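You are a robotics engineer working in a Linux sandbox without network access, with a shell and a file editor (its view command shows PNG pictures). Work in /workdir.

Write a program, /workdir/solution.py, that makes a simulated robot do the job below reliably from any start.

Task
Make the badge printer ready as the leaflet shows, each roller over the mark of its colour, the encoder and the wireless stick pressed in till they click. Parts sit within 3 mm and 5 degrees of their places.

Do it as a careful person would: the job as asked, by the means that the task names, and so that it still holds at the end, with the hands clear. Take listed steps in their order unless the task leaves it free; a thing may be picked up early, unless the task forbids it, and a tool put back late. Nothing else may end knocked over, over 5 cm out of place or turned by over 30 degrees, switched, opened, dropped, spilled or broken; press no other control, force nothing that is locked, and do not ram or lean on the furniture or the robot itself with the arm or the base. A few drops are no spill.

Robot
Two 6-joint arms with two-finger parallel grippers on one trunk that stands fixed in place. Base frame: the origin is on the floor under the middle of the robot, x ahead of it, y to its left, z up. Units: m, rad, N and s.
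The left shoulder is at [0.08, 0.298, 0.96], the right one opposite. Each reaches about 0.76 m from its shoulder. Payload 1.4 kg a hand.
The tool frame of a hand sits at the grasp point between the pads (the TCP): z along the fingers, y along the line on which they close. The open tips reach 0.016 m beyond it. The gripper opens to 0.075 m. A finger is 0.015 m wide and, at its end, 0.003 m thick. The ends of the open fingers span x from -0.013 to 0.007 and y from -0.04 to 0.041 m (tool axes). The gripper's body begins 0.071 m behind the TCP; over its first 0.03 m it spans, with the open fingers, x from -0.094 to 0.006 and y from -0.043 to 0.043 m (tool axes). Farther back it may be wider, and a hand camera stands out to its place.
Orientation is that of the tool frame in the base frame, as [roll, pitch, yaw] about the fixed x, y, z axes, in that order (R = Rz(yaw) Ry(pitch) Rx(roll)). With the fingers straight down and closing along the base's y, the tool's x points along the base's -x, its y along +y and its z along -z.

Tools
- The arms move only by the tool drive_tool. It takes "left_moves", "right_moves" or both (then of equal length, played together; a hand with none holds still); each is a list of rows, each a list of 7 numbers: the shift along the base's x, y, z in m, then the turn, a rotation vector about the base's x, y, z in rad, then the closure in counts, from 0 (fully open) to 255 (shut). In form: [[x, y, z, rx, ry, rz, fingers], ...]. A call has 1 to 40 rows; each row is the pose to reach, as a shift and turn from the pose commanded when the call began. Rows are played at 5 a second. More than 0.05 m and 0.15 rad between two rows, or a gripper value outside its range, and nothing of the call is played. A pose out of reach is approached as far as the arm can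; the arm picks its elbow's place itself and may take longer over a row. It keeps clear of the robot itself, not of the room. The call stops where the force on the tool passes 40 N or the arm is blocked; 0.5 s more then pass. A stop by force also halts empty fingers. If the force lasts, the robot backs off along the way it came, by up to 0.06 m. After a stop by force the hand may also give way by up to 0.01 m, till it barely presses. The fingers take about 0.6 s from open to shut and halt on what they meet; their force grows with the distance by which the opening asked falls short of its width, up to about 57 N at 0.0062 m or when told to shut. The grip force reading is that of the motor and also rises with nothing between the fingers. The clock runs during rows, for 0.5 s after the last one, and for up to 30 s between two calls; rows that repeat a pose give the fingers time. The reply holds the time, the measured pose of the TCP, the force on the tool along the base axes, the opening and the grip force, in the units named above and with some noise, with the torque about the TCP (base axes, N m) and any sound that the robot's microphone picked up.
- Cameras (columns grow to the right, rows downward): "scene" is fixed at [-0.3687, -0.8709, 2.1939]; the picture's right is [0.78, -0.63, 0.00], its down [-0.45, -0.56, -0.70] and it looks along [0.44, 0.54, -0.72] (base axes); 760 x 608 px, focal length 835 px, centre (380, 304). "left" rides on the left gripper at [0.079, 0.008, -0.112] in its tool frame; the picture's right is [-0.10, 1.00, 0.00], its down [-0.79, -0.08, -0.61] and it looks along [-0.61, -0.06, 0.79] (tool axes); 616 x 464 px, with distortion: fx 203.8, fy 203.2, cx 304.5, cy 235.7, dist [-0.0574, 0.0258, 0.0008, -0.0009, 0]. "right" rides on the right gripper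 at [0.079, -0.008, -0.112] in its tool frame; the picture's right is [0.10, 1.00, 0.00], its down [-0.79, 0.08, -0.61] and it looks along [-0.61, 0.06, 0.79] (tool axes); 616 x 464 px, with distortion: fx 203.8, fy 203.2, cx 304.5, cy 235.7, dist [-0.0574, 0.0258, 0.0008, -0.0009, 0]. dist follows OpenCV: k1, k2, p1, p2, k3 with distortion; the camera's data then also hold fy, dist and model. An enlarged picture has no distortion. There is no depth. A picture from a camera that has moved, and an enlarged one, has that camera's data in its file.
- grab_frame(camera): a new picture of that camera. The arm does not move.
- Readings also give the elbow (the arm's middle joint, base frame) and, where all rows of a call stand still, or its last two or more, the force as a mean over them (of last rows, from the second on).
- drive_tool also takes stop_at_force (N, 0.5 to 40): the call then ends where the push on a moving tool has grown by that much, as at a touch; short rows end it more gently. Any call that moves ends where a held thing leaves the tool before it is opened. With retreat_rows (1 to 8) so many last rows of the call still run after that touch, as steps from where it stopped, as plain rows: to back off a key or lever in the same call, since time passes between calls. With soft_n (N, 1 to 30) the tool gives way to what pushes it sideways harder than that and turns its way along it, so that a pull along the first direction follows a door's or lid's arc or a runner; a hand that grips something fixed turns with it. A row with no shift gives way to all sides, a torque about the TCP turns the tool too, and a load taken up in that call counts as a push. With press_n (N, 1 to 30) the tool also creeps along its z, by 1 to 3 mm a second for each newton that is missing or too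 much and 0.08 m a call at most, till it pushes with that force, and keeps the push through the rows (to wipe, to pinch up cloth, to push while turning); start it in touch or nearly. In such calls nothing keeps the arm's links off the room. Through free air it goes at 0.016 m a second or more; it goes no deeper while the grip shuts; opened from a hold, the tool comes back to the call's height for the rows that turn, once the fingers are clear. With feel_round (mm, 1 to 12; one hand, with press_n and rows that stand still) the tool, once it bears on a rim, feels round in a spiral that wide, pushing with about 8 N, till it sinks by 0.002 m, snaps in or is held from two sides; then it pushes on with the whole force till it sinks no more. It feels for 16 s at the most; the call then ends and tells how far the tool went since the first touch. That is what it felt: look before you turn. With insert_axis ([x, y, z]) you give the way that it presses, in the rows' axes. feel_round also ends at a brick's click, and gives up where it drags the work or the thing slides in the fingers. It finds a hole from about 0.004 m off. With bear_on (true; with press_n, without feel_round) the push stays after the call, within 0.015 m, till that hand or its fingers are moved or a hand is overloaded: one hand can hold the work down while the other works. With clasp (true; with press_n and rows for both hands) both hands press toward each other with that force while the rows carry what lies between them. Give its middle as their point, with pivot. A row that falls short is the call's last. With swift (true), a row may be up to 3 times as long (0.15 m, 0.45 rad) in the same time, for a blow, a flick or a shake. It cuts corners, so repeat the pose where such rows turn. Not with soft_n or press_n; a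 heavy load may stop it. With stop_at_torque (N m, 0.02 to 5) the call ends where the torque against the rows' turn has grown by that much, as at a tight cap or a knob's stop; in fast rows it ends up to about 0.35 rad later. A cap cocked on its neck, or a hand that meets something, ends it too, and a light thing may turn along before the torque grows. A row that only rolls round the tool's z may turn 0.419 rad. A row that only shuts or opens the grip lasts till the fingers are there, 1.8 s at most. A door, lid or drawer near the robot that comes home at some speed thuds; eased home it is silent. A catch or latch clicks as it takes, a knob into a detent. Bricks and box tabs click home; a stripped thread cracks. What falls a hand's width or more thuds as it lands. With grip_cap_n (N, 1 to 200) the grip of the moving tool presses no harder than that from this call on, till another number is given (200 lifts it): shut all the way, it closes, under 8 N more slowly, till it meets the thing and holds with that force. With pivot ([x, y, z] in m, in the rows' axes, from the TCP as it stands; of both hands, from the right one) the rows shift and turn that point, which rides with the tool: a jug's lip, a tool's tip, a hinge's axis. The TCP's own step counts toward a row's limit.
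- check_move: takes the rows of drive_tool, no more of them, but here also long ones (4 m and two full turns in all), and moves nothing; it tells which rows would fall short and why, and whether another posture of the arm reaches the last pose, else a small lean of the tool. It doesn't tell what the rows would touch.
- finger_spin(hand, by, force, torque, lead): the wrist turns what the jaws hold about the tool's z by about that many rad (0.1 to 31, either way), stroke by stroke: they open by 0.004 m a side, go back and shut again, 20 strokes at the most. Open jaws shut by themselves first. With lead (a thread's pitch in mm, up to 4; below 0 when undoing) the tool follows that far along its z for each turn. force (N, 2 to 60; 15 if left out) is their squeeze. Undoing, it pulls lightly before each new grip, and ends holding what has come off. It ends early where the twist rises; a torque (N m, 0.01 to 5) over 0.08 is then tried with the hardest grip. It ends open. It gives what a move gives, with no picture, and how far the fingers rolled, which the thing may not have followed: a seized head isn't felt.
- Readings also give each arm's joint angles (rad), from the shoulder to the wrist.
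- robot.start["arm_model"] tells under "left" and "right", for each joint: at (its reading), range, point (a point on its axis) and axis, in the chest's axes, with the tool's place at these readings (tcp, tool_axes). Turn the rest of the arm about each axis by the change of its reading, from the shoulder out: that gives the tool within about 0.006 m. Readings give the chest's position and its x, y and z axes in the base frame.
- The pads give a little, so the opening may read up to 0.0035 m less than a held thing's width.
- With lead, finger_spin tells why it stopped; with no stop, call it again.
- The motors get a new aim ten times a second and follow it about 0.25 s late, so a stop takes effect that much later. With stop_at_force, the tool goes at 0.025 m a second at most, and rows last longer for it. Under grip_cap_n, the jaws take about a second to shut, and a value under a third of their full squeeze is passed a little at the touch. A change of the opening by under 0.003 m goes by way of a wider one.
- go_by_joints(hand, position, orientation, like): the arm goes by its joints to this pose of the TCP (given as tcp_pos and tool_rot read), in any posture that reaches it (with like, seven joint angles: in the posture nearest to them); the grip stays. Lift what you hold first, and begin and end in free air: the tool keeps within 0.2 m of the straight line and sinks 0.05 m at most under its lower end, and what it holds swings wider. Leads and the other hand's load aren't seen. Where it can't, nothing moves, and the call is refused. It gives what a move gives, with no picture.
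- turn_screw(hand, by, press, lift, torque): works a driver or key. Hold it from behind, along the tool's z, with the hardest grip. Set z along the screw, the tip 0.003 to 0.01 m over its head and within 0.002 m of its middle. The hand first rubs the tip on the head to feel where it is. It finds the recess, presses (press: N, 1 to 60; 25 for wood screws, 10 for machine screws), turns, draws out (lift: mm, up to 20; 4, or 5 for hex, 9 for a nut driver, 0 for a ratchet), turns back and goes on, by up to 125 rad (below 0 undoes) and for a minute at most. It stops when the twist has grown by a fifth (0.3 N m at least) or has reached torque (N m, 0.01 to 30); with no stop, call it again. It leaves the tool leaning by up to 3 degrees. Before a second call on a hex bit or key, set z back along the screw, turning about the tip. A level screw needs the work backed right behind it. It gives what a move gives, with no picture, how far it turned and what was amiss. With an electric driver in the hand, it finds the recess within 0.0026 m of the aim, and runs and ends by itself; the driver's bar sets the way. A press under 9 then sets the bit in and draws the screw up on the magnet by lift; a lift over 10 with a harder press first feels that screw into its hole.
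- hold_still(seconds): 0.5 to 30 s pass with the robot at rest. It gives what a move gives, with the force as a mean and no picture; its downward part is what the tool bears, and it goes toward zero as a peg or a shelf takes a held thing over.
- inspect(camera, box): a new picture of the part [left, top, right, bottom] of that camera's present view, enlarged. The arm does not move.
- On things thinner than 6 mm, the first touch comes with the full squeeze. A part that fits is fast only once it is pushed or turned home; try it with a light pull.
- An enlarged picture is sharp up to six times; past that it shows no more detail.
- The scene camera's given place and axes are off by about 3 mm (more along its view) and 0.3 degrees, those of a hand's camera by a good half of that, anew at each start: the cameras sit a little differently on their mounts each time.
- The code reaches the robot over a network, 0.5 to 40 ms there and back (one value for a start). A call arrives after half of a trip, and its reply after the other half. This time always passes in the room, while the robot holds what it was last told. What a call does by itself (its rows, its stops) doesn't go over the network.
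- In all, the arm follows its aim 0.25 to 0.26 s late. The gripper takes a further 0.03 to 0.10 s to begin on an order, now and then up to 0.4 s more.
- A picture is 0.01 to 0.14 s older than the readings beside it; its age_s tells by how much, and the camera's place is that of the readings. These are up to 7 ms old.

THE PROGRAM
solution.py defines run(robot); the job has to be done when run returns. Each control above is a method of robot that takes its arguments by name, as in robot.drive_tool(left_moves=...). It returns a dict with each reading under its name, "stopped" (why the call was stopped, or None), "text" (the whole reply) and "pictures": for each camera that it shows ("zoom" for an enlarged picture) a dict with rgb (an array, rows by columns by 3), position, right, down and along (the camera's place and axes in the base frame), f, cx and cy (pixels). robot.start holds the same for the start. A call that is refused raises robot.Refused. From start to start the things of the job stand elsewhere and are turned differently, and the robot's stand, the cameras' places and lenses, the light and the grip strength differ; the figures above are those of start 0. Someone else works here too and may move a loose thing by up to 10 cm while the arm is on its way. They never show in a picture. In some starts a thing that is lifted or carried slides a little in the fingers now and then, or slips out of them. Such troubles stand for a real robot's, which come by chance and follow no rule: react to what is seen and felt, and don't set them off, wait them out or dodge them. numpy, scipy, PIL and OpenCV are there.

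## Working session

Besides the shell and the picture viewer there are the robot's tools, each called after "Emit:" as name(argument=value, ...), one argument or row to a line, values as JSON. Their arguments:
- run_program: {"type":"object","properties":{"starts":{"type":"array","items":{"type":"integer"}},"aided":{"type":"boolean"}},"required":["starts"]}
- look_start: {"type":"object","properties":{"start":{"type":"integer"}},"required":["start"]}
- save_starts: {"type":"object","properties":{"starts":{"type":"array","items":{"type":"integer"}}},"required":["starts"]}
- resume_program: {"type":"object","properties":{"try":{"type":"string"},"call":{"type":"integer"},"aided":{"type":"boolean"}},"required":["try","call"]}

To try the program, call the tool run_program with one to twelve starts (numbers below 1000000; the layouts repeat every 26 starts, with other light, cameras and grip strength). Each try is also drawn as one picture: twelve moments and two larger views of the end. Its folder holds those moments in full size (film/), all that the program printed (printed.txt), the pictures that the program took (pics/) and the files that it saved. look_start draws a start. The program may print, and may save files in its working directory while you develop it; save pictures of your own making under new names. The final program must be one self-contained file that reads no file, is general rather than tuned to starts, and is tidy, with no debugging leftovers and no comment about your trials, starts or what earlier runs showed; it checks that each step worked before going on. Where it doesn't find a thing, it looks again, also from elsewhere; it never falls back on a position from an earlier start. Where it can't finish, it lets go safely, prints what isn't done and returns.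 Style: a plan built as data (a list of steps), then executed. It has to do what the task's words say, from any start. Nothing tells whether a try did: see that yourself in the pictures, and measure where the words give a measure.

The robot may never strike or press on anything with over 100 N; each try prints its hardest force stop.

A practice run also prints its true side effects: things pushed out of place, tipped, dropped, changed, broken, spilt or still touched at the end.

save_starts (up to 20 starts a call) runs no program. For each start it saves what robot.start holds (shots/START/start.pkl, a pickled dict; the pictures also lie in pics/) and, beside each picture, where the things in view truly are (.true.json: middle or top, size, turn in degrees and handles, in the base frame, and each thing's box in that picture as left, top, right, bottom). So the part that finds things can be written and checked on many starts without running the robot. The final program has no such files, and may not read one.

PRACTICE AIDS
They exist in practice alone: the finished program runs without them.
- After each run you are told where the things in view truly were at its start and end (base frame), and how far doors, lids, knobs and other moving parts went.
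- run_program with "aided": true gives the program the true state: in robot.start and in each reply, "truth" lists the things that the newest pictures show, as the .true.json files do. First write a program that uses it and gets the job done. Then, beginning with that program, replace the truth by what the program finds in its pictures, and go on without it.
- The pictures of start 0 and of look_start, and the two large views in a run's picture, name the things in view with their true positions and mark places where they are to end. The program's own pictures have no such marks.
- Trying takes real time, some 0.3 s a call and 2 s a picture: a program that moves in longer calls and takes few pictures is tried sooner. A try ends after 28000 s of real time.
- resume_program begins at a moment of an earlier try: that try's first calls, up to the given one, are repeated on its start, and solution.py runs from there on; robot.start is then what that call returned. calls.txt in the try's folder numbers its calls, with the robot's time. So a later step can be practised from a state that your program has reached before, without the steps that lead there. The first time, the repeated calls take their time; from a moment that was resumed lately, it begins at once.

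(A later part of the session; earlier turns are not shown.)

```bash
cd /workdir/runs/; for s in 57 61 64; do echo == $s; awk '/PLAN card stack/{f=1} /DONE card stack/{print; exit} f' 023_start$s/log.txt | grep -vE "pic[0-9]+ (printer|hopper)" | cut -c1-200; done | head -230
```

```text
== 57
PLAN card stack right cost5.9 w54 gap 72 tilt40d q[ 11  37 101   7 -23 -29] -> tilt50u q[ -8  62  65  62 -50  79] to [496.6 -177.9 783.0] STAND c192 10.2s
  r p28 dq[-18.2 -22.8 59.2 -38.4 -39.3 -55.5] miss[0.1 0.1 0.3 -0.0 0.9 0.4] mm[-1.7 -1.9 -2.9] gap71.7 t383 c193 
    pic69 card stack q0.74 n69 d[-0.7 0.3 -1.7 0.0 -0.2 -0.1] sd[2.0 1.9 1.4 0.3 0.3 0.7]
  r p8 dq[-0.1 5.6 1.3 -7.2 -1.0 -0.3] miss[0.3 0.0 0.4 -0.2 0.3 0.1] mm[-2.2 0.7 -2.0] gap71.7 t386 c195 
    pic70 card stack q0.74 n80 d[0.6 0.2 -0.1 -0.1 -0.2 -0.0] sd[1.0 0.8 0.7 0.2 0.3 0.3]
  r p8 dq[-0.2 3.2 0.2 -3.6 -0.4 0.1] miss[0.0 -0.1 0.2 0.0 0.3 -0.1] mm[-0.7 -0.9 -0.4] gap71.7 t389 c197 
  fingers 0.0 -> 53.8
  r p8 dq[-0.1 -5.6 -1.0 6.7 -0.0 -0.1] miss[0.1 0.1 -0.0 -0.2 0.1 0.2] mm[0.3 0.8 -0.6] gap53.8 t394 c199 
    pic71 card stack q0.62 n64 d[0.0 -0.6 0.5 -0.5 -0.4 -0.1] sd[0.9 1.6 1.5 2.0 1.2 1.2]
    pic71 card stack q0.57 n58 d[0.0 -0.7 0.5 -0.5 -0.4 -0.1] sd[0.9 4.4 4.0 7.0 1.2 1.2]
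    pic71 card stack q0.70 n65 d[-1.6 -11.8 -2.7 -1.8 -0.6 0.7] sd[2.0 7.7 7.0 12.0 5.0 5.0]
RELEASE cost0.6 gap62 dropNone at[496.6 -177.9 0.0] wanted [496.6 -177.9 0.0]
  r p28 dq[-18.8 26.6 -35.2 52.1 -26.9 107.5] miss[0.1 -0.1 0.4 -0.1 0.5 0.3] mm[-1.7 0.5 -2.0] gap53.8 t406 c202 
    pic72 ? q0.59 n120 d[0.8 -1.1 6.0 0.5 0.3 -0.1] sd[2.7 2.2 3.2 0.4 0.4 0.3]
    pic73 card stack q0.80 n82 d[0.0 -0.3 0.1 0.2 0.2 0.0] sd[0.2 0.3 0.3 0.5 0.3 0.3]
    pic73 card stack q0.81 n83 d[0.0 -0.4 0.0 0.2 0.2 0.1] sd[0.9 4.4 4.0 7.0 1.2 1.2]
    pic73 card stack q0.81 n83 d[0.0 -0.4 0.0 0.2 0.2 0.1] sd[2.0 7.7 7.0 12.0 5.0 5.0]
  r p8 dq[-0.4 2.4 -1.2 -0.8 -0.9 -0.8] miss[0.1 -0.4 0.2 -0.4 0.6 0.2] mm[0.7 0.2 0.1] gap53.8 t408 c205 
  r p4 dq[-0.0 1.1 0.1 -1.2 0.0 -0.0] miss[-0.0 0.1 -0.1 0.2 0.0 -0.1] mm[-0.3 -0.1 -0.1] gap53.8 t410 c206 
  fingers 62.8 -> 62.7
  r p8 dq[-0.1 -5.4 0.2 5.2 0.0 -0.1] miss[0.0 0.2 0.1 0.6 0.0 -0.7] mm[-2.9 0.3 -1.4] gap62.7 t414 c208 
    pic74 card stack q0.74 n62 d[0.9 -1.9 0.5 -0.4 0.3 -0.4] sd[4.9 1.1 5.2 0.3 4.0 0.3]
PLAN card stack right cost2.3 w54 gap 72 tilt20u q[  0  50  69  61 -21  91] -> tilt70d q[ 16  61  46  34 -65 -47] to [575.6 1.5 837.2]  c209 0.4s
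  r p28 dq[7.5 -15.2 -3.0 8.1 29.5 13.4] miss[-0.1 -0.3 -0.2 -0.7 -0.2 0.1] mm[4.3 -0.5 3.4] gap71.7 t418 c210 
    pic75 card stack q0.70 n56 d[-1.0 -2.0 -1.5 -0.1 0.3 -0.1] sd[1.3 1.1 1.8 0.3 0.4 0.3]
  r p8 dq[0.4 2.9 4.5 -6.1 0.3 -0.1] miss[0.1 0.4 0.1 0.3 -0.0 0.0] mm[-2.5 0.8 -3.6] gap71.7 t421 c212 
    pic76 card stack q0.58 n59 d[-0.2 -0.2 -0.6 0.0 0.1 -0.1] sd[0.7 0.7 1.0 0.2 0.2 0.2]
  r p5 dq[0.0 -0.5 0.0 -0.4 0.0 0.0] miss[0.0 -0.2 -0.1 0.0 0.0 -0.1] mm[0.6 -0.0 1.5] gap71.7 t423 c214 
  r p8 dq[0.1 6.1 3.8 -9.5 -0.0 0.1] miss[0.0 -0.2 0.5 -0.3 0.1 0.1] mm[-1.3 -0.2 -0.5] gap71.7 t426 c215 
  r p5 dq[0.0 0.0 0.0 -0.3 -0.2 0.0] miss[-0.1 0.0 -0.0 -0.2 -0.4 -0.1] mm[0.9 0.0 0.5] gap71.7 t428 c216 
  fingers 0.0 -> 53.4
  r p8 dq[-0.1 -3.7 -2.0 5.7 0.0 -0.1] miss[-0.1 0.1 0.1 0.1 -0.1 0.0] mm[-0.6 -0.2 -0.6] gap53.4 t433 c218 
    pic77 card stack q0.54 n56 d[-0.1 -0.1 1.3 -0.5 0.2 -0.5] sd[0.9 1.6 1.5 2.0 1.2 1.2]
    pic77 card stack q0.53 n55 d[-0.1 -0.1 1.3 -0.5 0.2 -0.5] sd[0.9 4.6 4.0 7.0 1.2 1.2]
    pic77 card stack q0.53 n55 d[-0.1 -0.1 1.3 -0.5 0.2 -0.5] sd[2.2 8.0 7.0 12.0 5.0 5.0]
RELEASE cost2.3 gap62 drop0.036000000000000004 at[575.7 1.2 179.7] wanted [575.6 1.5 179.7]
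  r p28 dq[16.1 12.6 -27.4 -22.6 -43.7 -139.2] miss[0.0 0.4 -0.7 0.8 0.7 0.7] mm[0.3 -0.6 -2.2] gap53.4 t447 c221 REL[0.2 -0.4 71.5 1.4 1.0 179.3]
    pic78 card stack q0.56 n20 d[-0.0 0.1 0.1 0.2 -0.0 0.0] sd[0.2 0.3 0.3 0.5 0.3 0.3]
    pic78 card stack q0.56 n20 d[-0.0 0.4 0.0 0.2 -0.2 0.0] sd[0.9 4.5 4.0 7.0 1.2 1.2]
    pic78 card stack q0.54 n19 d[-0.0 0.4 0.0 0.2 -0.2 0.0] sd[2.1 7.8 7.0 12.0 5.0 5.0]
    pic78 ? q0.65 n138 d[-1.2 0.8 3.3 0.1 -0.1 0.1] sd[2.3 1.8 1.6 0.3 0.3 0.3]
  r p8 dq[-0.0 0.3 3.3 -4.3 -1.0 -0.7] miss[0.1 0.3 0.3 -0.6 0.2 0.0] mm[-0.2 0.7 -3.9] gap53.4 t450 c223 REL[-0.3 0.6 51.2 -0.1 0.2 180.0]
    pic79 card stack q0.71 n21 d[0.0 0.1 0.0 0.1 -0.0 -0.0] sd[0.2 0.3 0.3 0.5 0.3 0.3]
    pic79 card stack q0.73 n20 d[0.3 0.1 0.1 -1.2 -0.9 0.2] sd[0.9 4.5 4.0 7.0 1.2 1.2]
    pic79 card stack q0.70 n20 d[-0.7 1.0 -3.6 3.8 1.4 -0.7] sd[2.1 7.8 7.0 12.0 5.0 5.0]
    pic79 ? q0.67 n127 d[-1.3 0.7 0.9 0.1 0.1 0.1] sd[1.2 1.1 0.9 0.2 0.2 0.2]
  r p5 dq[0.0 -0.4 0.0 0.0 0.0 0.3] miss[-0.1 -0.6 0.2 0.3 -0.1 -0.0] mm[-0.3 -0.8 4.8] gap53.4 t452 c225 REL[0.9 -0.4 59.8 -0.6 0.2 179.7]
  r p5 dq[0.0 0.7 0.0 -0.7 -0.3 0.0] miss[0.0 -0.7 0.2 0.1 0.3 0.0] mm[0.4 -0.3 5.0] gap53.4 t453 c226 REL[1.6 -0.0 60.1 -1.1 0.0 179.8]
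  r p5 dq[0.0 0.6 0.0 0.0 -0.3 -0.9] miss[-0.0 -0.5 -0.4 0.4 0.1 -0.3] mm[1.5 -0.1 6.5] gap53.4 t455 c227 REL[2.7 0.0 61.6 2.6 0.2 -179.7]
    pic80 card stack q0.69 n26 d[0.0 -0.0 -0.0 -0.2 -0.0 -0.0] sd[0.2 0.3 0.3 0.5 0.3 0.3]
    pic80 card stack q0.71 n27 d[-0.0 0.3 -0.0 -0.3 -0.1 -0.0] sd[0.9 4.5 4.0 7.0 1.2 1.2]
    pic80 card stack q0.70 n27 d[-0.0 0.3 -0.0 -0.3 -0.2 -0.1] sd[2.1 7.8 7.0 12.0 5.0 5.0]
    pic80 ? q0.69 n134 d[0.7 -0.9 0.0 -0.0 -0.0 -0.0] sd[1.4 1.4 1.1 0.2 0.2 0.2]
  r p5 dq[0.0 0.7 0.0 0.0 0.0 0.0] miss[-0.0 0.4 -0.4 0.5 -0.1 -0.2] mm[-0.1 -0.4 -2.1] gap53.4 t457 c229 REL[0.8 0.2 53.0 1.2 0.2 -179.6]
  r p5 dq[0.0 -0.2 0.0 0.0 0.0 0.0] miss[0.0 -0.2 0.4 0.0 0.2 0.0] mm[-1.0 -0.2 -0.4] gap53.4 t458 c230 REL[0.1 0.1 54.6 1.2 0.0 -179.6]
  r p5 dq[0.0 0.0 0.0 -0.6 0.0 0.5] miss[0.0 0.1 -0.3 -0.6 -0.1 0.5] mm[1.9 1.0 1.6] gap53.4 t460 c231 REL[3.2 1.6 57.1 1.8 0.8 -179.9]
    pic81 card stack q0.68 n25 d[0.0 -0.0 0.1 -0.2 -0.0 0.0] sd[0.2 0.3 0.3 0.5 0.3 0.3]
    pic81 card stack q0.71 n27 d[0.0 0.2 0.3 -0.5 -0.1 0.1] sd[0.9 4.5 4.0 7.0 1.2 1.2]
    pic81 card stack q0.71 n26 d[0.0 0.2 0.3 -0.5 -0.1 0.1] sd[2.1 7.8 7.0 12.0 5.0 5.0]
    pic81 ? q0.71 n136 d[-0.3 0.4 0.9 0.1 -0.0 0.1] sd[1.4 1.4 1.0 0.2 0.2 0.2]
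  r p5 dq[0.0 0.0 0.0 0.9 0.0 -0.5] miss[0.0 -0.2 0.5 -0.7 0.1 0.4] mm[0.5 0.1 0.3] gap53.4 t462 c233 REL[1.7 0.7 55.5 -1.3 -0.7 180.0]
  r p5 dq[0.0 0.0 0.0 0.0 0.0 0.4] miss[-0.0 0.1 -0.2 0.3 -0.1 -0.4] mm[0.2 0.0 0.2] gap53.4 t463 c234 REL[1.6 0.8 55.8 1.2 0.7 -180.0]
    pic82 card stack q0.73 n23 d[0.0 0.1 -0.0 0.0 -0.0 -0.0] sd[0.2 0.3 0.3 0.5 0.3 0.3]
    pic82 card stack q0.74 n24 d[-0.0 0.5 -0.2 0.1 -0.1 -0.1] sd[0.9 4.5 4.0 7.0 1.2 1.2]
    pic82 card stack q0.74 n24 d[-0.1 0.5 -0.2 0.1 -0.1 -0.2] sd[2.1 7.8 7.0 12.0 5.0 5.0]
    pic82 ? q0.71 n136 d[-0.1 0.1 0.3 0.0 -0.0 0.0] sd[1.3 1.2 0.9 0.2 0.2 0.2]
  r p4 dq[0.0 1.1 0.0 0.0 0.0 0.0] miss[0.0 -0.2 -0.1 0.1 -0.1 -0.1] mm[0.2 0.5 2.3] gap53.4 t466 c236 REL[-0.1 0.6 47.4 -0.1 0.4 -179.9]
  r p4 dq[-0.0 0.7 0.7 -1.3 -0.0 -0.1] miss[0.1 -0.4 0.8 -0.9 0.1 0.3] mm[-0.5 0.5 0.3] gap53.4 t468 c237 REL[-0.4 0.5 38.7 0.2 0.5 -180.0]
  r p4 dq[-0.1 0.3 -0.0 -0.2 -0.0 -0.1] miss[-0.1 0.1 -0.0 0.4 -0.1 -0.7] mm[-0.5 -0.7 -1.6] gap53.4 t470 c238 REL[-0.5 -0.7 34.4 0.4 0.4 -179.7]
    pic83 card stack q0.61 n8 d[-0.0 0.0 0.0 0.0 0.0 -0.0] sd[0.2 0.3 0.3 0.5 0.3 0.3]
    pic83 card stack q0.73 n9 d[0.2 0.1 -0.3 -0.7 -0.5 0.1] sd[0.9 4.5 4.0 7.0 1.2 1.2]
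    pic83 card stack q0.72 n9 d[0.3 0.2 -0.3 -0.6 -0.8 0.1] sd[2.1 7.8 7.0 12.0 5.0 5.0]
    pic83 ? q0.62 n115 d[0.1 -0.6 0.5 -0.0 -0.1 -0.1] sd[1.4 1.3 1.1 0.2 0.2 0.2]
  fingers 62.4 -> 62.6
  r p8 dq[-0.1 -2.8 -3.9 6.8 -0.0 -0.1] miss[0.0 0.4 -0.5 0.3 -0.0 -0.6] mm[0.7 0.2 -1.3] gap62.6 t475 c241 
    pic84 ? q0.56 n115 d[0.2 -0.2 -0.5 -0.2 -0.1 -0.1] sd[1.4 1.3 1.1 0.2 0.2 0.2]
  r p8 dq[-0.0 -1.0 -3.8 4.9 -0.0 -0.1] miss[0.0 -0.6 1.8 -1.5 0.1 0.3] mm[-1.4 -0.2 -3.1] gap62.6 t478 c243 
    pic85 ? q0.59 n94 d[0.8 0.2 0.9 0.1 -0.1 -0.2] sd[1.2 1.1 0.8 0.2 0.2 0.2]
  r p8 dq[-0.0 -0.5 -4.8 5.3 -0.0 -0.1] miss[0.0 -0.3 1.4 -1.1 0.0 0.1] mm[-0.7 -0.0 -3.5] gap62.6 t480 c245 
    pic86 ? q0.56 n93 d[-0.2 0.6 0.3 0.1 0.1 -0.0] sd[1.2 1.1 0.9 0.2 0.2 0.2]
    pic86 card stack q0.79 n8 d[0.3 -0.2 0.3 -0.0 -0.0 0.1] sd[0.5 0.5 0.4 0.2 0.2 0.4]
    pic86 card stack q0.96 n10 d[0.5 0.7 1.2 0.6 -0.2 0.3] sd[5.0 5.0 5.0 6.0 6.0 6.0]
    pic86 card stack q0.78 n8 d[0.3 -0.2 0.3 -0.0 -0.0 0.1] sd[0.5 0.5 0.4 0.2 0.2 0.4]
DONE card stack True [0.2 -0.1 0.2 -0.0 0.0 0.1] t480
== 61
PLAN card stack right cost6.4 w54 gap 72 tilt40d q[  6  34 108  -3   2   5] -> tilt50u q[-22  50  89  41 -50  92] to [488.6 -283.1 783.0] STAND c205 7.9s
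  r p28 dq[-10.7 -26.0 68.0 -57.9 -4.2 -13.6] miss[0.0 -0.1 0.4 -0.1 0.1 0.1] mm[-2.3 -0.0 -1.3] gap72.0 t434 c206 
    pic77 card stack q0.75 n70 d[-1.8 -0.9 -2.7 0.1 -0.1 0.0] sd[1.7 1.6 1.3 0.3 0.3 0.4]
  r p8 dq[-0.4 6.5 0.7 -7.4 -0.5 -0.3] miss[0.0 0.2 -0.1 0.2 -0.2 -0.3] mm[-0.4 0.5 -1.1] gap72.0 t437 c208 
    pic78 card stack q0.74 n81 d[0.2 0.4 -0.7 -0.0 -0.1 0.1] sd[1.0 0.8 0.7 0.2 0.2 0.2]
  r p8 dq[-0.0 3.4 0.7 -4.4 0.0 0.3] miss[-0.0 0.0 -0.2 0.3 -0.2 0.0] mm[0.2 0.2 0.1] gap72.0 t440 c210 
  fingers 0.0 -> 53.5
  r p8 dq[-0.1 -6.0 -1.0 7.0 -0.0 -0.0] miss[-0.1 -0.0 -0.0 -0.2 -0.1 0.0] mm[1.1 -0.4 0.8] gap53.5 t445 c212 
    pic79 card stack q0.55 n57 d[-0.1 -0.1 -0.5 -0.3 -0.0 0.0] sd[0.9 1.6 1.5 2.0 1.2 1.2]
    pic79 card stack q0.61 n65 d[-0.1 -3.7 5.4 -8.7 -0.2 0.6] sd[0.9 4.4 4.0 7.0 1.2 1.2]
    pic79 card stack q0.51 n53 d[-0.0 -0.2 -0.5 -0.3 -0.0 0.0] sd[2.0 7.7 7.0 12.0 5.0 5.0]
RELEASE cost0.5 gap62 dropNone at[488.6 -283.1 -22.5] wanted [488.6 -283.1 -22.5]
  r p28 dq[-27.9 17.6 -17.4 40.0 -51.9 87.5] miss[-0.0 -0.0 0.3 -0.2 0.7 -0.1] mm[-1.5 -0.7 -2.8] gap53.5 t456 c215 
    pic80 ? q0.57 n92 d[-0.3 -1.0 6.5 0.5 -0.0 -0.0] sd[2.4 2.2 3.1 0.4 0.4 0.3]
    pic81 card stack q0.80 n83 d[-0.0 0.0 0.2 0.3 0.2 0.1] sd[0.2 0.3 0.3 0.5 0.3 0.3]
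    pic81 card stack q0.81 n83 d[-0.0 0.0 0.2 0.3 0.2 0.1] sd[0.9 4.5 4.0 7.0 1.2 1.2]
    pic81 card stack q0.81 n83 d[-0.0 0.0 0.2 0.3 0.2 0.1] sd[2.0 7.8 7.0 12.0 5.0 5.0]
  r p8 dq[-0.4 2.7 -0.9 -1.1 -1.3 -0.6] miss[0.1 -0.3 -0.1 -0.3 1.0 0.4] mm[1.8 -1.6 -0.4] gap53.5 t458 c218 
  r p4 dq[0.1 1.1 0.7 -1.9 0.0 0.2] miss[0.0 -0.1 0.0 0.1 -0.0 -0.1] mm[0.1 0.2 0.8] gap53.5 t461 c219 
  fingers 62.5 -> 62.4
  r p8 dq[-0.0 -6.2 0.1 6.2 -0.0 -0.1] miss[0.1 0.1 -0.4 -0.4 0.1 0.2] mm[2.9 -0.5 0.4] gap62.4 t465 c221 
    pic82 card stack q0.77 n63 d[3.4 -3.6 1.9 -0.3 0.6 -0.1] sd[5.0 1.2 5.7 0.3 4.0 0.3]
PLAN card stack right cost2.8 w54 gap 72 tilt15u q[-12  41  85  51 -15 102] -> tilt75d q[  5  63  43  55 -74 -67] to [583.1 -104.9 837.1]  c222 0.5s
  r p28 dq[10.0 -12.7 -11.8 23.2 34.7 9.6] miss[-0.1 0.2 -0.7 0.8 -0.0 -0.0] mm[0.1 -0.9 1.5] gap72.5 t469 c223 
    pic83 card stack q0.61 n51 d[0.0 -2.4 -0.6 -0.1 0.1 -0.1] sd[1.4 1.1 1.7 0.3 0.4 0.3]
  r p8 dq[0.4 2.9 4.7 -8.0 0.2 0.1] miss[0.1 0.0 0.3 -0.5 0.1 -0.0] mm[-0.2 0.5 -1.6] gap72.5 t472 c225 
    pic84 card stack q0.44 n46 d[-0.7 -0.3 0.0 0.0 0.0 -0.1] sd[0.8 0.8 1.0 0.2 0.2 0.2]
    pic84 card stack q0.44 n46 d[-0.7 -0.3 0.0 0.0 0.0 -0.1] sd[3.7 3.6 3.7 0.6 0.6 0.6]
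  r p8 dq[0.0 7.3 4.3 -11.4 -0.1 0.1] miss[-0.0 -0.1 0.2 -0.4 0.1 -0.1] mm[0.4 -0.5 0.2] gap72.5 t475 c227 
  fingers 0.0 -> 53.5
  r p8 dq[-0.0 -4.2 -1.9 6.2 -0.0 -0.0] miss[0.0 -0.2 0.3 0.2 -0.1 0.0] mm[-2.2 1.0 -0.2] gap53.5 t481 c229 
    pic85 card stack q0.51 n56 d[-0.1 0.1 0.5 -0.0 0.1 -0.3] sd[0.9 1.6 1.5 2.0 1.2 1.2]
    pic85 card stack q0.50 n56 d[-0.1 0.1 0.5 -0.0 0.1 -0.3] sd[0.9 4.6 4.1 7.0 1.2 1.2]
    pic85 card stack q0.50 n56 d[-0.1 0.1 0.5 -0.0 0.1 -0.3] sd[2.3 8.0 7.2 12.0 5.0 5.0]
RELEASE cost2.6 gap62 drop0.036000000000000004 at[583.0 -105.1 179.3] wanted [583.1 -104.9 179.3]
  r p28 dq[16.9 23.9 -46.6 6.2 -59.5 -170.1] miss[-0.0 -0.4 0.8 -0.4 0.8 1.2] mm[-0.9 -1.5 -1.6] gap53.5 t491 c232 REL[1.2 1.1 72.3 0.8 -0.9 -0.6]
    pic86 card stack q0.55 n20 d[0.0 0.1 -0.0 0.1 -0.0 0.0] sd[0.2 0.3 0.3 0.5 0.3 0.3]
    pic86 card stack q0.58 n22 d[-0.0 0.6 -0.2 0.2 -0.2 0.0] sd[0.9 4.5 4.1 7.0 1.2 1.2]
    pic86 card stack q0.58 n22 d[-0.0 0.6 -0.2 0.2 -0.2 0.0] sd[2.3 7.9 7.2 12.0 5.0 5.0]
    pic86 ? q0.63 n95 d[-4.0 1.5 2.3 -0.0 0.2 0.4] sd[2.1 1.8 1.6 0.3 0.3 0.3]
  r p8 dq[0.2 1.5 1.0 -1.4 -1.0 -2.0] miss[-0.0 0.0 0.5 -0.5 0.6 0.1] mm[0.1 -1.3 -4.1] gap53.5 t493 c234 REL[-0.1 1.5 51.0 0.6 -0.0 -0.2]
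    pic87 card stack q0.78 n20 d[0.0 0.1 -0.0 0.0 -0.0 -0.0] sd[0.2 0.3 0.3 0.5 0.3 0.3]
    pic87 card stack q0.80 n20 d[0.0 0.4 -0.3 0.3 -0.1 0.0] sd[0.9 4.5 4.1 7.0 1.2 1.2]
    pic87 card stack q0.80 n20 d[0.0 0.5 -0.4 0.4 -0.1 -0.0] sd[2.3 7.9 7.2 12.0 5.0 5.0]
    pic87 ? q0.67 n124 d[-1.0 0.9 0.9 0.1 0.1 0.1] sd[1.0 1.1 0.9 0.2 0.2 0.2]
  r p5 dq[0.0 0.0 0.0 0.0 -1.2 -1.1] miss[0.0 0.2 -0.5 0.5 0.6 -0.1] mm[0.5 -0.7 -1.5] gap53.5 t495 c236 REL[-1.2 1.0 51.9 0.2 0.9 0.1]
  r p5 dq[0.0 -0.2 0.0 0.0 -0.5 0.0] miss[-0.0 -0.2 0.6 -0.8 0.0 0.4] mm[-0.0 -0.0 -0.5] gap53.5 t497 c237 REL[-1.1 0.0 54.6 -0.3 1.1 0.2]
    pic88 card stack q0.74 n20 d[0.0 0.0 -0.0 -0.1 -0.0 -0.0] sd[0.2 0.3 0.3 0.5 0.3 0.3]
    pic88 card stack q0.75 n21 d[-0.0 0.3 -0.0 -0.2 -0.0 -0.0] sd[0.9 4.5 4.1 7.0 1.2 1.2]
    pic88 card stack q0.77 n21 d[-0.0 0.1 0.1 -0.4 -0.1 -0.1] sd[2.3 7.9 7.2 12.0 5.0 5.0]
    pic88 ? q0.70 n127 d[-0.2 0.5 1.0 0.1 -0.0 0.0] sd[1.1 1.3 1.0 0.2 0.2 0.2]
  r p4 dq[0.0 1.0 0.0 0.0 0.0 0.0] miss[0.0 -0.2 -0.1 0.2 0.0 -0.1] mm[0.2 0.4 2.4] gap53.5 t500 c239 REL[0.4 0.1 47.4 -0.1 0.3 0.2]
  r p4 dq[0.0 0.8 0.5 -1.4 0.0 0.0] miss[-0.0 0.1 0.0 0.4 -0.1 -0.0] mm[-1.4 -0.2 -1.4] gap53.5 t502 c240 REL[1.6 0.2 37.1 -0.2 -0.3 0.2]
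    pic89 card stack q0.65 n7 d[-0.0 0.0 0.0 0.0 0.0 0.0] sd[0.2 0.3 0.3 0.5 0.3 0.3]
    pic89 card stack q0.64 n6 d[-0.2 -0.2 -0.6 -1.1 0.5 -0.1] sd[0.9 4.5 4.1 7.0 1.2 1.2]
    pic89 card stack q0.68 n7 d[-0.9 -0.1 -0.5 -1.0 2.4 -0.2] sd[2.3 7.9 7.2 12.0 5.0 5.0]
    pic89 ? q0.59 n100 d[-0.7 0.7 0.7 0.1 -0.1 0.1] sd[1.1 1.3 1.0 0.2 0.2 0.2]
  fingers 62.5 -> 62.4
  r p8 dq[-0.0 -2.5 -4.4 7.0 -0.0 -0.1] miss[0.1 0.7 -0.7 0.9 0.0 -0.8] mm[-0.3 0.4 -2.9] gap62.4 t507 c243 
    pic90 ? q0.71 n91 d[-0.4 0.5 -0.1 -0.1 -0.1 -0.0] sd[1.2 1.4 1.1 0.2 0.2 0.2]
  r p8 dq[-0.0 -0.7 -4.3 5.1 -0.0 -0.1] miss[0.0 -0.9 1.8 -1.8 0.0 0.4] mm[-0.1 0.3 0.2] gap62.4 t509 c245 
    pic91 ? q0.60 n85 d[0.2 0.2 0.1 -0.1 0.0 -0.1] sd[1.0 1.1 0.9 0.2 0.2 0.2]
  r p8 dq[-0.0 0.1 -5.8 5.8 -0.0 -0.1] miss[0.1 -0.2 1.3 -1.4 -0.1 0.2] mm[0.2 0.6 -4.0] gap62.4 t512 c247 
    pic92 ? q0.54 n74 d[-0.4 1.2 0.9 0.2 -0.0 0.0] sd[1.1 1.2 0.9 0.2 0.2 0.2]
    pic92 ? q0.55 n75 d[-0.3 1.5 1.0 0.2 -0.0 -0.0] sd[4.5 4.3 3.9 0.6 0.6 0.6]
    pic92 card stack q0.67 n8 d[0.5 -0.3 0.4 -0.1 -0.0 0.2] sd[0.5 0.5 0.4 0.2 0.2 0.4]
    pic92 card stack q0.88 n10 d[1.1 -0.6 0.6 0.2 -0.0 -0.3] sd[5.0 5.0 5.0 6.0 6.0 6.0]
    pic92 card stack q0.68 n8 d[0.5 -0.3 0.4 -0.1 -0.0 0.2] sd[0.5 0.5 0.4 0.2 0.2 0.4]
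DONE card stack True [0.4 -0.2 0.3 -0.0 0.0 0.1] t512
== 64
PLAN card stack right cost7.0 w54 gap 72 tilt30d q[ 20  23 120  12  18  34] -> tilt60u q[-15  55  85  65 -56  62] to [409.3 -204.1 783.0] STAND c184 11.3s
  r p28 dq[1.8 -40.0 82.8 -44.5 10.1 16.1] miss[0.0 0.4 -0.0 0.6 0.2 0.1] mm[-2.8 -1.5 -2.6] gap71.6 t386 c185 
    pic67 card stack q0.07 n6 d[-2.9 2.5 -3.2 0.3 0.0 -0.3] sd[1.9 1.8 1.5 0.3 0.3 0.7]
    pic67 card stack q0.11 n9 d[-2.7 2.6 -4.6 0.3 -0.2 -0.0] sd[4.1 4.0 3.8 0.7 0.7 0.9]
    pic68 card stack q0.03 n1 d[1.2 -0.0 0.3 0.0 -0.0 -0.1] sd[1.9 1.8 1.5 0.3 0.3 0.7]
    pic68 card stack q0.08 n3 d[-2.1 1.7 -3.7 0.2 0.0 -0.0] sd[4.1 4.0 3.8 0.7 0.7 0.9]
SAY card stack: it is not where it was
  r p28 dq[4.0 9.3 -66.1 48.1 -4.3 -12.9] miss[0.0 0.1 0.7 -0.6 0.0 -0.0] mm[0.6 0.4 -3.7] gap0.0 t391 c188 
  l p28 dq[-31.9 18.1 -41.7 1.7 10.4 16.7] miss[0.0 0.3 -0.2 0.3 0.2 -0.3] mm[-0.0 -0.6 -1.8] gap0.0 t395 c189 
    pic69 ? q0.55 n162 d[2.2 -1.6 3.5 -0.1 -0.4 -0.2] sd[2.6 2.4 2.3 0.3 0.3 0.3]
    pic71 ? q0.76 n119 d[0.7 1.3 0.4 0.1 -0.1 0.1] sd[2.4 2.6 1.7 0.3 0.3 0.3]
    pic72 ? q0.67 n266 d[0.2 0.2 -0.3 0.2 0.1 0.0] sd[0.8 0.4 0.9 0.2 0.2 0.2]
    pic71 card weight q0.61 n16 d[-1.8 -0.0 -0.2 0.0 0.0 -0.1] sd[1.0 1.1 0.8 0.2 0.2 0.9]
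    pic72 card weight q0.64 n12 d[-0.3 -0.2 -0.1 0.0 0.0 -0.0] sd[0.6 0.8 0.7 0.2 0.2 0.7]
    pic71 catcher q0.82 n74 d[-0.4 -0.6 -0.4 0.0 -0.1 0.0] sd[0.6 0.8 0.9 0.2 0.2 0.3]
    pic72 card weight q0.72 n13 d[-0.0 -0.1 -0.0 0.0 0.0 -0.2] sd[0.6 0.9 0.6 0.2 0.2 1.2]
ROUND [69, 70, 71, 72] prin1.00 leaf0.69 rest0.45 stan0.45 weig0.59 lid0.45 catc0.79
  r p28 dq[4.2 -10.2 15.1 15.2 -6.8 7.5] miss[0.0 -0.2 0.2 -0.4 0.2 0.4] mm[0.7 0.3 0.2] gap0.0 t406 c194 
  l p28 dq[3.5 -9.9 14.0 15.9 -4.9 6.6] miss[-0.1 -0.2 0.1 -0.0 0.1 -0.1] mm[-0.1 -0.9 0.6] gap0.0 t409 c195 
    pic73 ? q0.66 n227 d[0.7 -0.5 1.2 0.0 -0.1 0.0] sd[2.1 2.3 2.1 0.3 0.2 0.3]
    pic75 ? q0.67 n105 d[-1.3 0.5 -1.3 0.0 0.2 0.1] sd[1.9 2.4 1.7 0.3 0.2 0.3]
    pic76 ? q0.68 n224 d[-0.2 0.1 -0.0 0.0 -0.0 0.1] sd[0.7 0.4 0.7 0.2 0.2 0.2]
    pic73 roller rest q0.80 n74 d[1.2 -0.2 -0.4 0.0 0.0 -0.0] sd[0.7 0.7 0.6 0.2 0.2 0.2]
    pic76 roller rest q0.63 n59 d[1.8 -1.1 -2.0 -0.0 -0.2 0.0] sd[0.5 0.5 0.6 0.2 0.2 0.2]
    pic73 stick stand q0.67 n24 d[0.2 -0.4 -0.5 -0.1 0.0 0.3] sd[0.6 0.6 0.6 0.2 0.2 1.8]
    pic75 stick stand q0.66 n7 d[-0.0 0.3 -0.1 -0.0 -0.0 -0.2] sd[0.5 0.5 0.5 0.2 0.2 1.6]
    pic76 stick stand q0.73 n21 d[0.2 0.2 -0.1 -0.0 0.0 -0.2] sd[0.4 0.4 0.5 0.2 0.2 1.5]
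    pic75 card weight q0.57 n10 d[-0.3 0.3 -0.5 0.1 0.0 -0.1] sd[0.8 0.8 0.8 0.2 0.2 0.9]
    pic76 card weight q0.59 n8 d[-0.1 0.1 -0.2 0.0 0.0 -0.0] sd[0.7 0.7 0.8 0.2 0.2 0.9]
    pic75 catcher q0.79 n47 d[0.0 0.3 -0.3 0.0 -0.0 -0.0] sd[0.5 0.6 0.8 0.2 0.2 0.3]
ROUND [73, 74, 75, 76] prin1.00 leaf0.69 rest0.77 stan0.64 stac0.71 weig0.59 lid0.61 catc0.79
FOUND printer [581.2 28.4 -0.1], leaflet [815.7 77.6 -5.5], roller rest [422.6 114.5 -19.6], stick stand [455.6 -43.7 168.6], feed roller [581.3 54.7 -0.1], cleaning roller [581.2 2.0 -0.0], encoder [
PLAN card stack right cost6.6 w54 gap 72 tilt40d q[ 10  33 111   0  18  24] -> tilt50u q[-17  65  58  76 -46  66] to [484.3 -254.1 783.0] STAND c199 7.1s
  l p28 dq[28.4 -8.2 27.9 -18.5 -5.6 -23.3] miss[-0.4 -0.2 -0.1 -0.2 -0.0 -0.0] mm[2.6 -0.2 1.3] gap0.0 t421 c200 
  r p28 dq[-17.7 10.7 42.5 -76.6 11.2 -4.6] miss[0.0 0.4 -0.1 0.2 0.2 -0.2] mm[-1.3 -0.8 -2.8] gap71.9 t426 c201 
    pic77 card stack q0.70 n64 d[-1.2 -2.7 -1.8 -0.0 0.1 -0.1] sd[1.8 2.0 1.3 0.3 0.3 0.8]
  r p8 dq[-0.2 5.9 1.4 -7.8 -0.1 0.0] miss[0.1 0.4 -0.0 0.4 0.2 0.1] mm[-2.5 -0.1 -3.2] gap71.9 t429 c203 
    pic78 card stack q0.73 n80 d[-0.1 -0.1 -0.5 -0.1 0.0 -0.1] sd[1.0 0.8 0.7 0.2 0.2 0.3]
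  r p5 dq[0.0 -0.3 0.0 -0.3 0.0 0.0] miss[0.0 -0.3 -0.1 0.3 0.0 -0.0] mm[0.7 0.0 2.3] gap71.9 t430 c205 
  r p8 dq[-0.1 4.0 0.7 -4.7 -0.1 0.0] miss[-0.0 0.2 0.1 -0.1 -0.2 -0.1] mm[-0.8 0.1 -1.4] gap71.9 t433 c206 
  fingers 0.0 -> 53.8
  r p8 dq[-0.0 -6.3 -1.0 7.3 -0.0 -0.0] miss[0.1 -0.0 0.1 -0.0 0.0 0.0] mm[-0.3 0.5 0.0] gap53.8 t439 c208 
    pic79 card stack q0.46 n47 d[-0.0 -1.8 1.5 -0.4 -0.1 -0.3] sd[0.9 1.6 1.5 2.0 1.2 1.2]
    pic79 card stack q0.45 n46 d[-0.0 -1.8 1.5 -0.4 -0.0 -0.3] sd[0.9 4.4 4.0 7.0 1.2 1.2]
    pic79 card stack q0.55 n53 d[-1.9 -10.5 5.7 -10.7 0.4 -0.7] sd[2.0 7.7 7.0 12.0 5.0 5.0]
RELEASE cost0.5 gap62 dropNone at[484.3 -254.1 0.0] wanted [484.3 -254.1 0.0]
  r p28 dq[-26.7 34.9 -51.4 72.5 -64.9 41.5] miss[0.1 -0.1 -0.4 -0.1 0.7 0.3] mm[1.6 -0.5 -0.4] gap53.8 t447 c210 
    pic80 ? q0.60 n164 d[-1.9 1.4 2.9 0.1 0.3 -0.1] sd[2.5 2.2 2.9 0.4 0.4 0.3]
    pic81 card stack q0.80 n83 d[-0.0 0.1 0.1 0.3 0.2 0.1] sd[0.2 0.3 0.3 0.5 0.3 0.3]
    pic81 card stack q0.80 n84 d[-0.0 0.2 0.1 0.3 0.2 0.1] sd[0.9 4.3 4.0 7.0 1.2 1.2]
    pic81 card stack q0.80 n84 d[-0.0 0.2 0.1 0.3 0.2 0.1] sd[1.9 7.6 7.0 12.0 5.0 5.0]
  r p8 dq[-0.2 1.8 0.7 -1.6 -0.9 -0.3] miss[0.2 -0.1 -0.0 -0.0 0.9 -0.0] mm[-0.6 0.3 -1.1] gap53.8 t449 c213 
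  r p4 dq[0.0 1.4 -0.6 -0.9 -0.0 0.0] miss[-0.0 -0.7 0.6 -0.9 0.0 0.1] mm[1.1 -0.7 1.7] gap53.8 t451 c214 
  fingers 62.8 -> 62.7
  r p8 dq[-0.0 -5.1 0.1 5.0 0.0 -0.0] miss[0.1 0.3 -0.0 -0.3 0.0 0.1] mm[0.0 0.5 -2.5] gap62.7 t456 c216 
    pic82 card stack q0.72 n61 d[1.2 -3.4 1.1 -0.2 1.1 -0.3] sd[5.1 1.0 5.4 0.3 4.0 0.3]
PLAN card stack right cost3.0 w54 gap 72 tilt15u q[ -8  49  71  63 -14  82] -> tilt75d q[  6  64  40  58 -73 -69] to [580.1 -102.7 838.1]  c217 2.9s
  r p28 dq[8.8 -19.4 3.9 -1.2 31.9 16.7] miss[-0.1 0.1 -0.1 0.1 -0.0 -0.2] mm[-0.0 -0.3 0.2] gap71.6 t462 c218 
    pic83 card stack q0.65 n55 d[-0.5 -2.1 -0.7 -0.1 0.3 -0.1] sd[1.2 1.1 1.8 0.3 0.4 0.3]
  r p8 dq[0.2 2.5 4.4 -6.9 0.1 0.0] miss[0.0 -0.3 0.6 -0.5 0.1 -0.0] mm[-1.0 0.0 -0.7] gap71.6 t465 c220 
    pic84 card stack q0.46 n49 d[-0.7 -0.1 0.6 -0.1 0.0 -0.1] sd[0.7 0.7 1.0 0.2 0.2 0.2]
    pic84 card stack q0.48 n51 d[-0.8 -0.1 0.6 -0.0 0.2 -0.1] sd[3.6 3.6 3.7 0.6 0.6 0.6]
  r p8 dq[-0.0 6.7 4.2 -10.6 -0.1 -0.0] miss[-0.1 0.3 -0.1 0.0 0.0 0.0] mm[-0.7 -0.6 -1.8] gap71.6 t469 c222 
  r p5 dq[-0.3 0.0 0.0 0.0 -1.0 0.0] miss[-0.1 0.1 -0.2 0.2 -0.1 -0.1] mm[0.1 -0.7 0.1] gap71.6 t470 c223 
  fingers 0.0 -> 53.5
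  r p8 dq[-0.0 -3.7 -2.0 5.7 0.0 -0.0] miss[0.0 -0.1 0.4 -0.1 -0.0 0.1] mm[-1.3 0.5 -0.6] gap53.5 t476 c225 
    pic85 card stack q0.52 n58 d[-0.2 0.0 0.7 -1.1 0.4 0.1] sd[0.9 1.6 1.5 2.0 1.2 1.2]
    pic85 card stack q0.52 n58 d[-0.2 0.0 0.7 -1.1 0.4 0.1] sd[0.9 4.6 4.1 7.0 1.2 1.2]
    pic85 card stack q0.52 n58 d[-0.2 0.0 0.7 -1.1 0.4 0.1] sd[2.3 8.0 7.2 12.0 5.0 5.0]
RELEASE cost2.7 gap62 drop0.036000000000000004 at[580.2 -102.7 -180.0] wanted [580.1 -102.7 -180.0]
  r p28 dq[13.8 16.0 -34.0 -3.2 -57.4 -151.1] miss[-0.0 0.9 -1.6 0.5 0.8 0.5] mm[3.2 -1.1 -2.5] gap53.5 t487 c228 REL[-3.5 0.7 71.4 0.7 -0.2 -0.4]
    pic86 card stack q0.40 n15 d[-0.0 -0.3 -0.2 -0.4 -0.0 0.0] sd[0.2 0.3 0.3 0.5 0.3 0.3]
    pic86 card stack q0.62 n23 d[0.0 -1.6 -0.9 -1.6 -0.0 -0.0] sd[0.9 4.5 4.1 7.0 1.2 1.2]
    pic86 card stack q0.61 n23 d[0.0 -1.6 -0.9 -1.5 -0.0 -0.0] sd[2.2 7.9 7.2 12.0 5.0 5.0]
```

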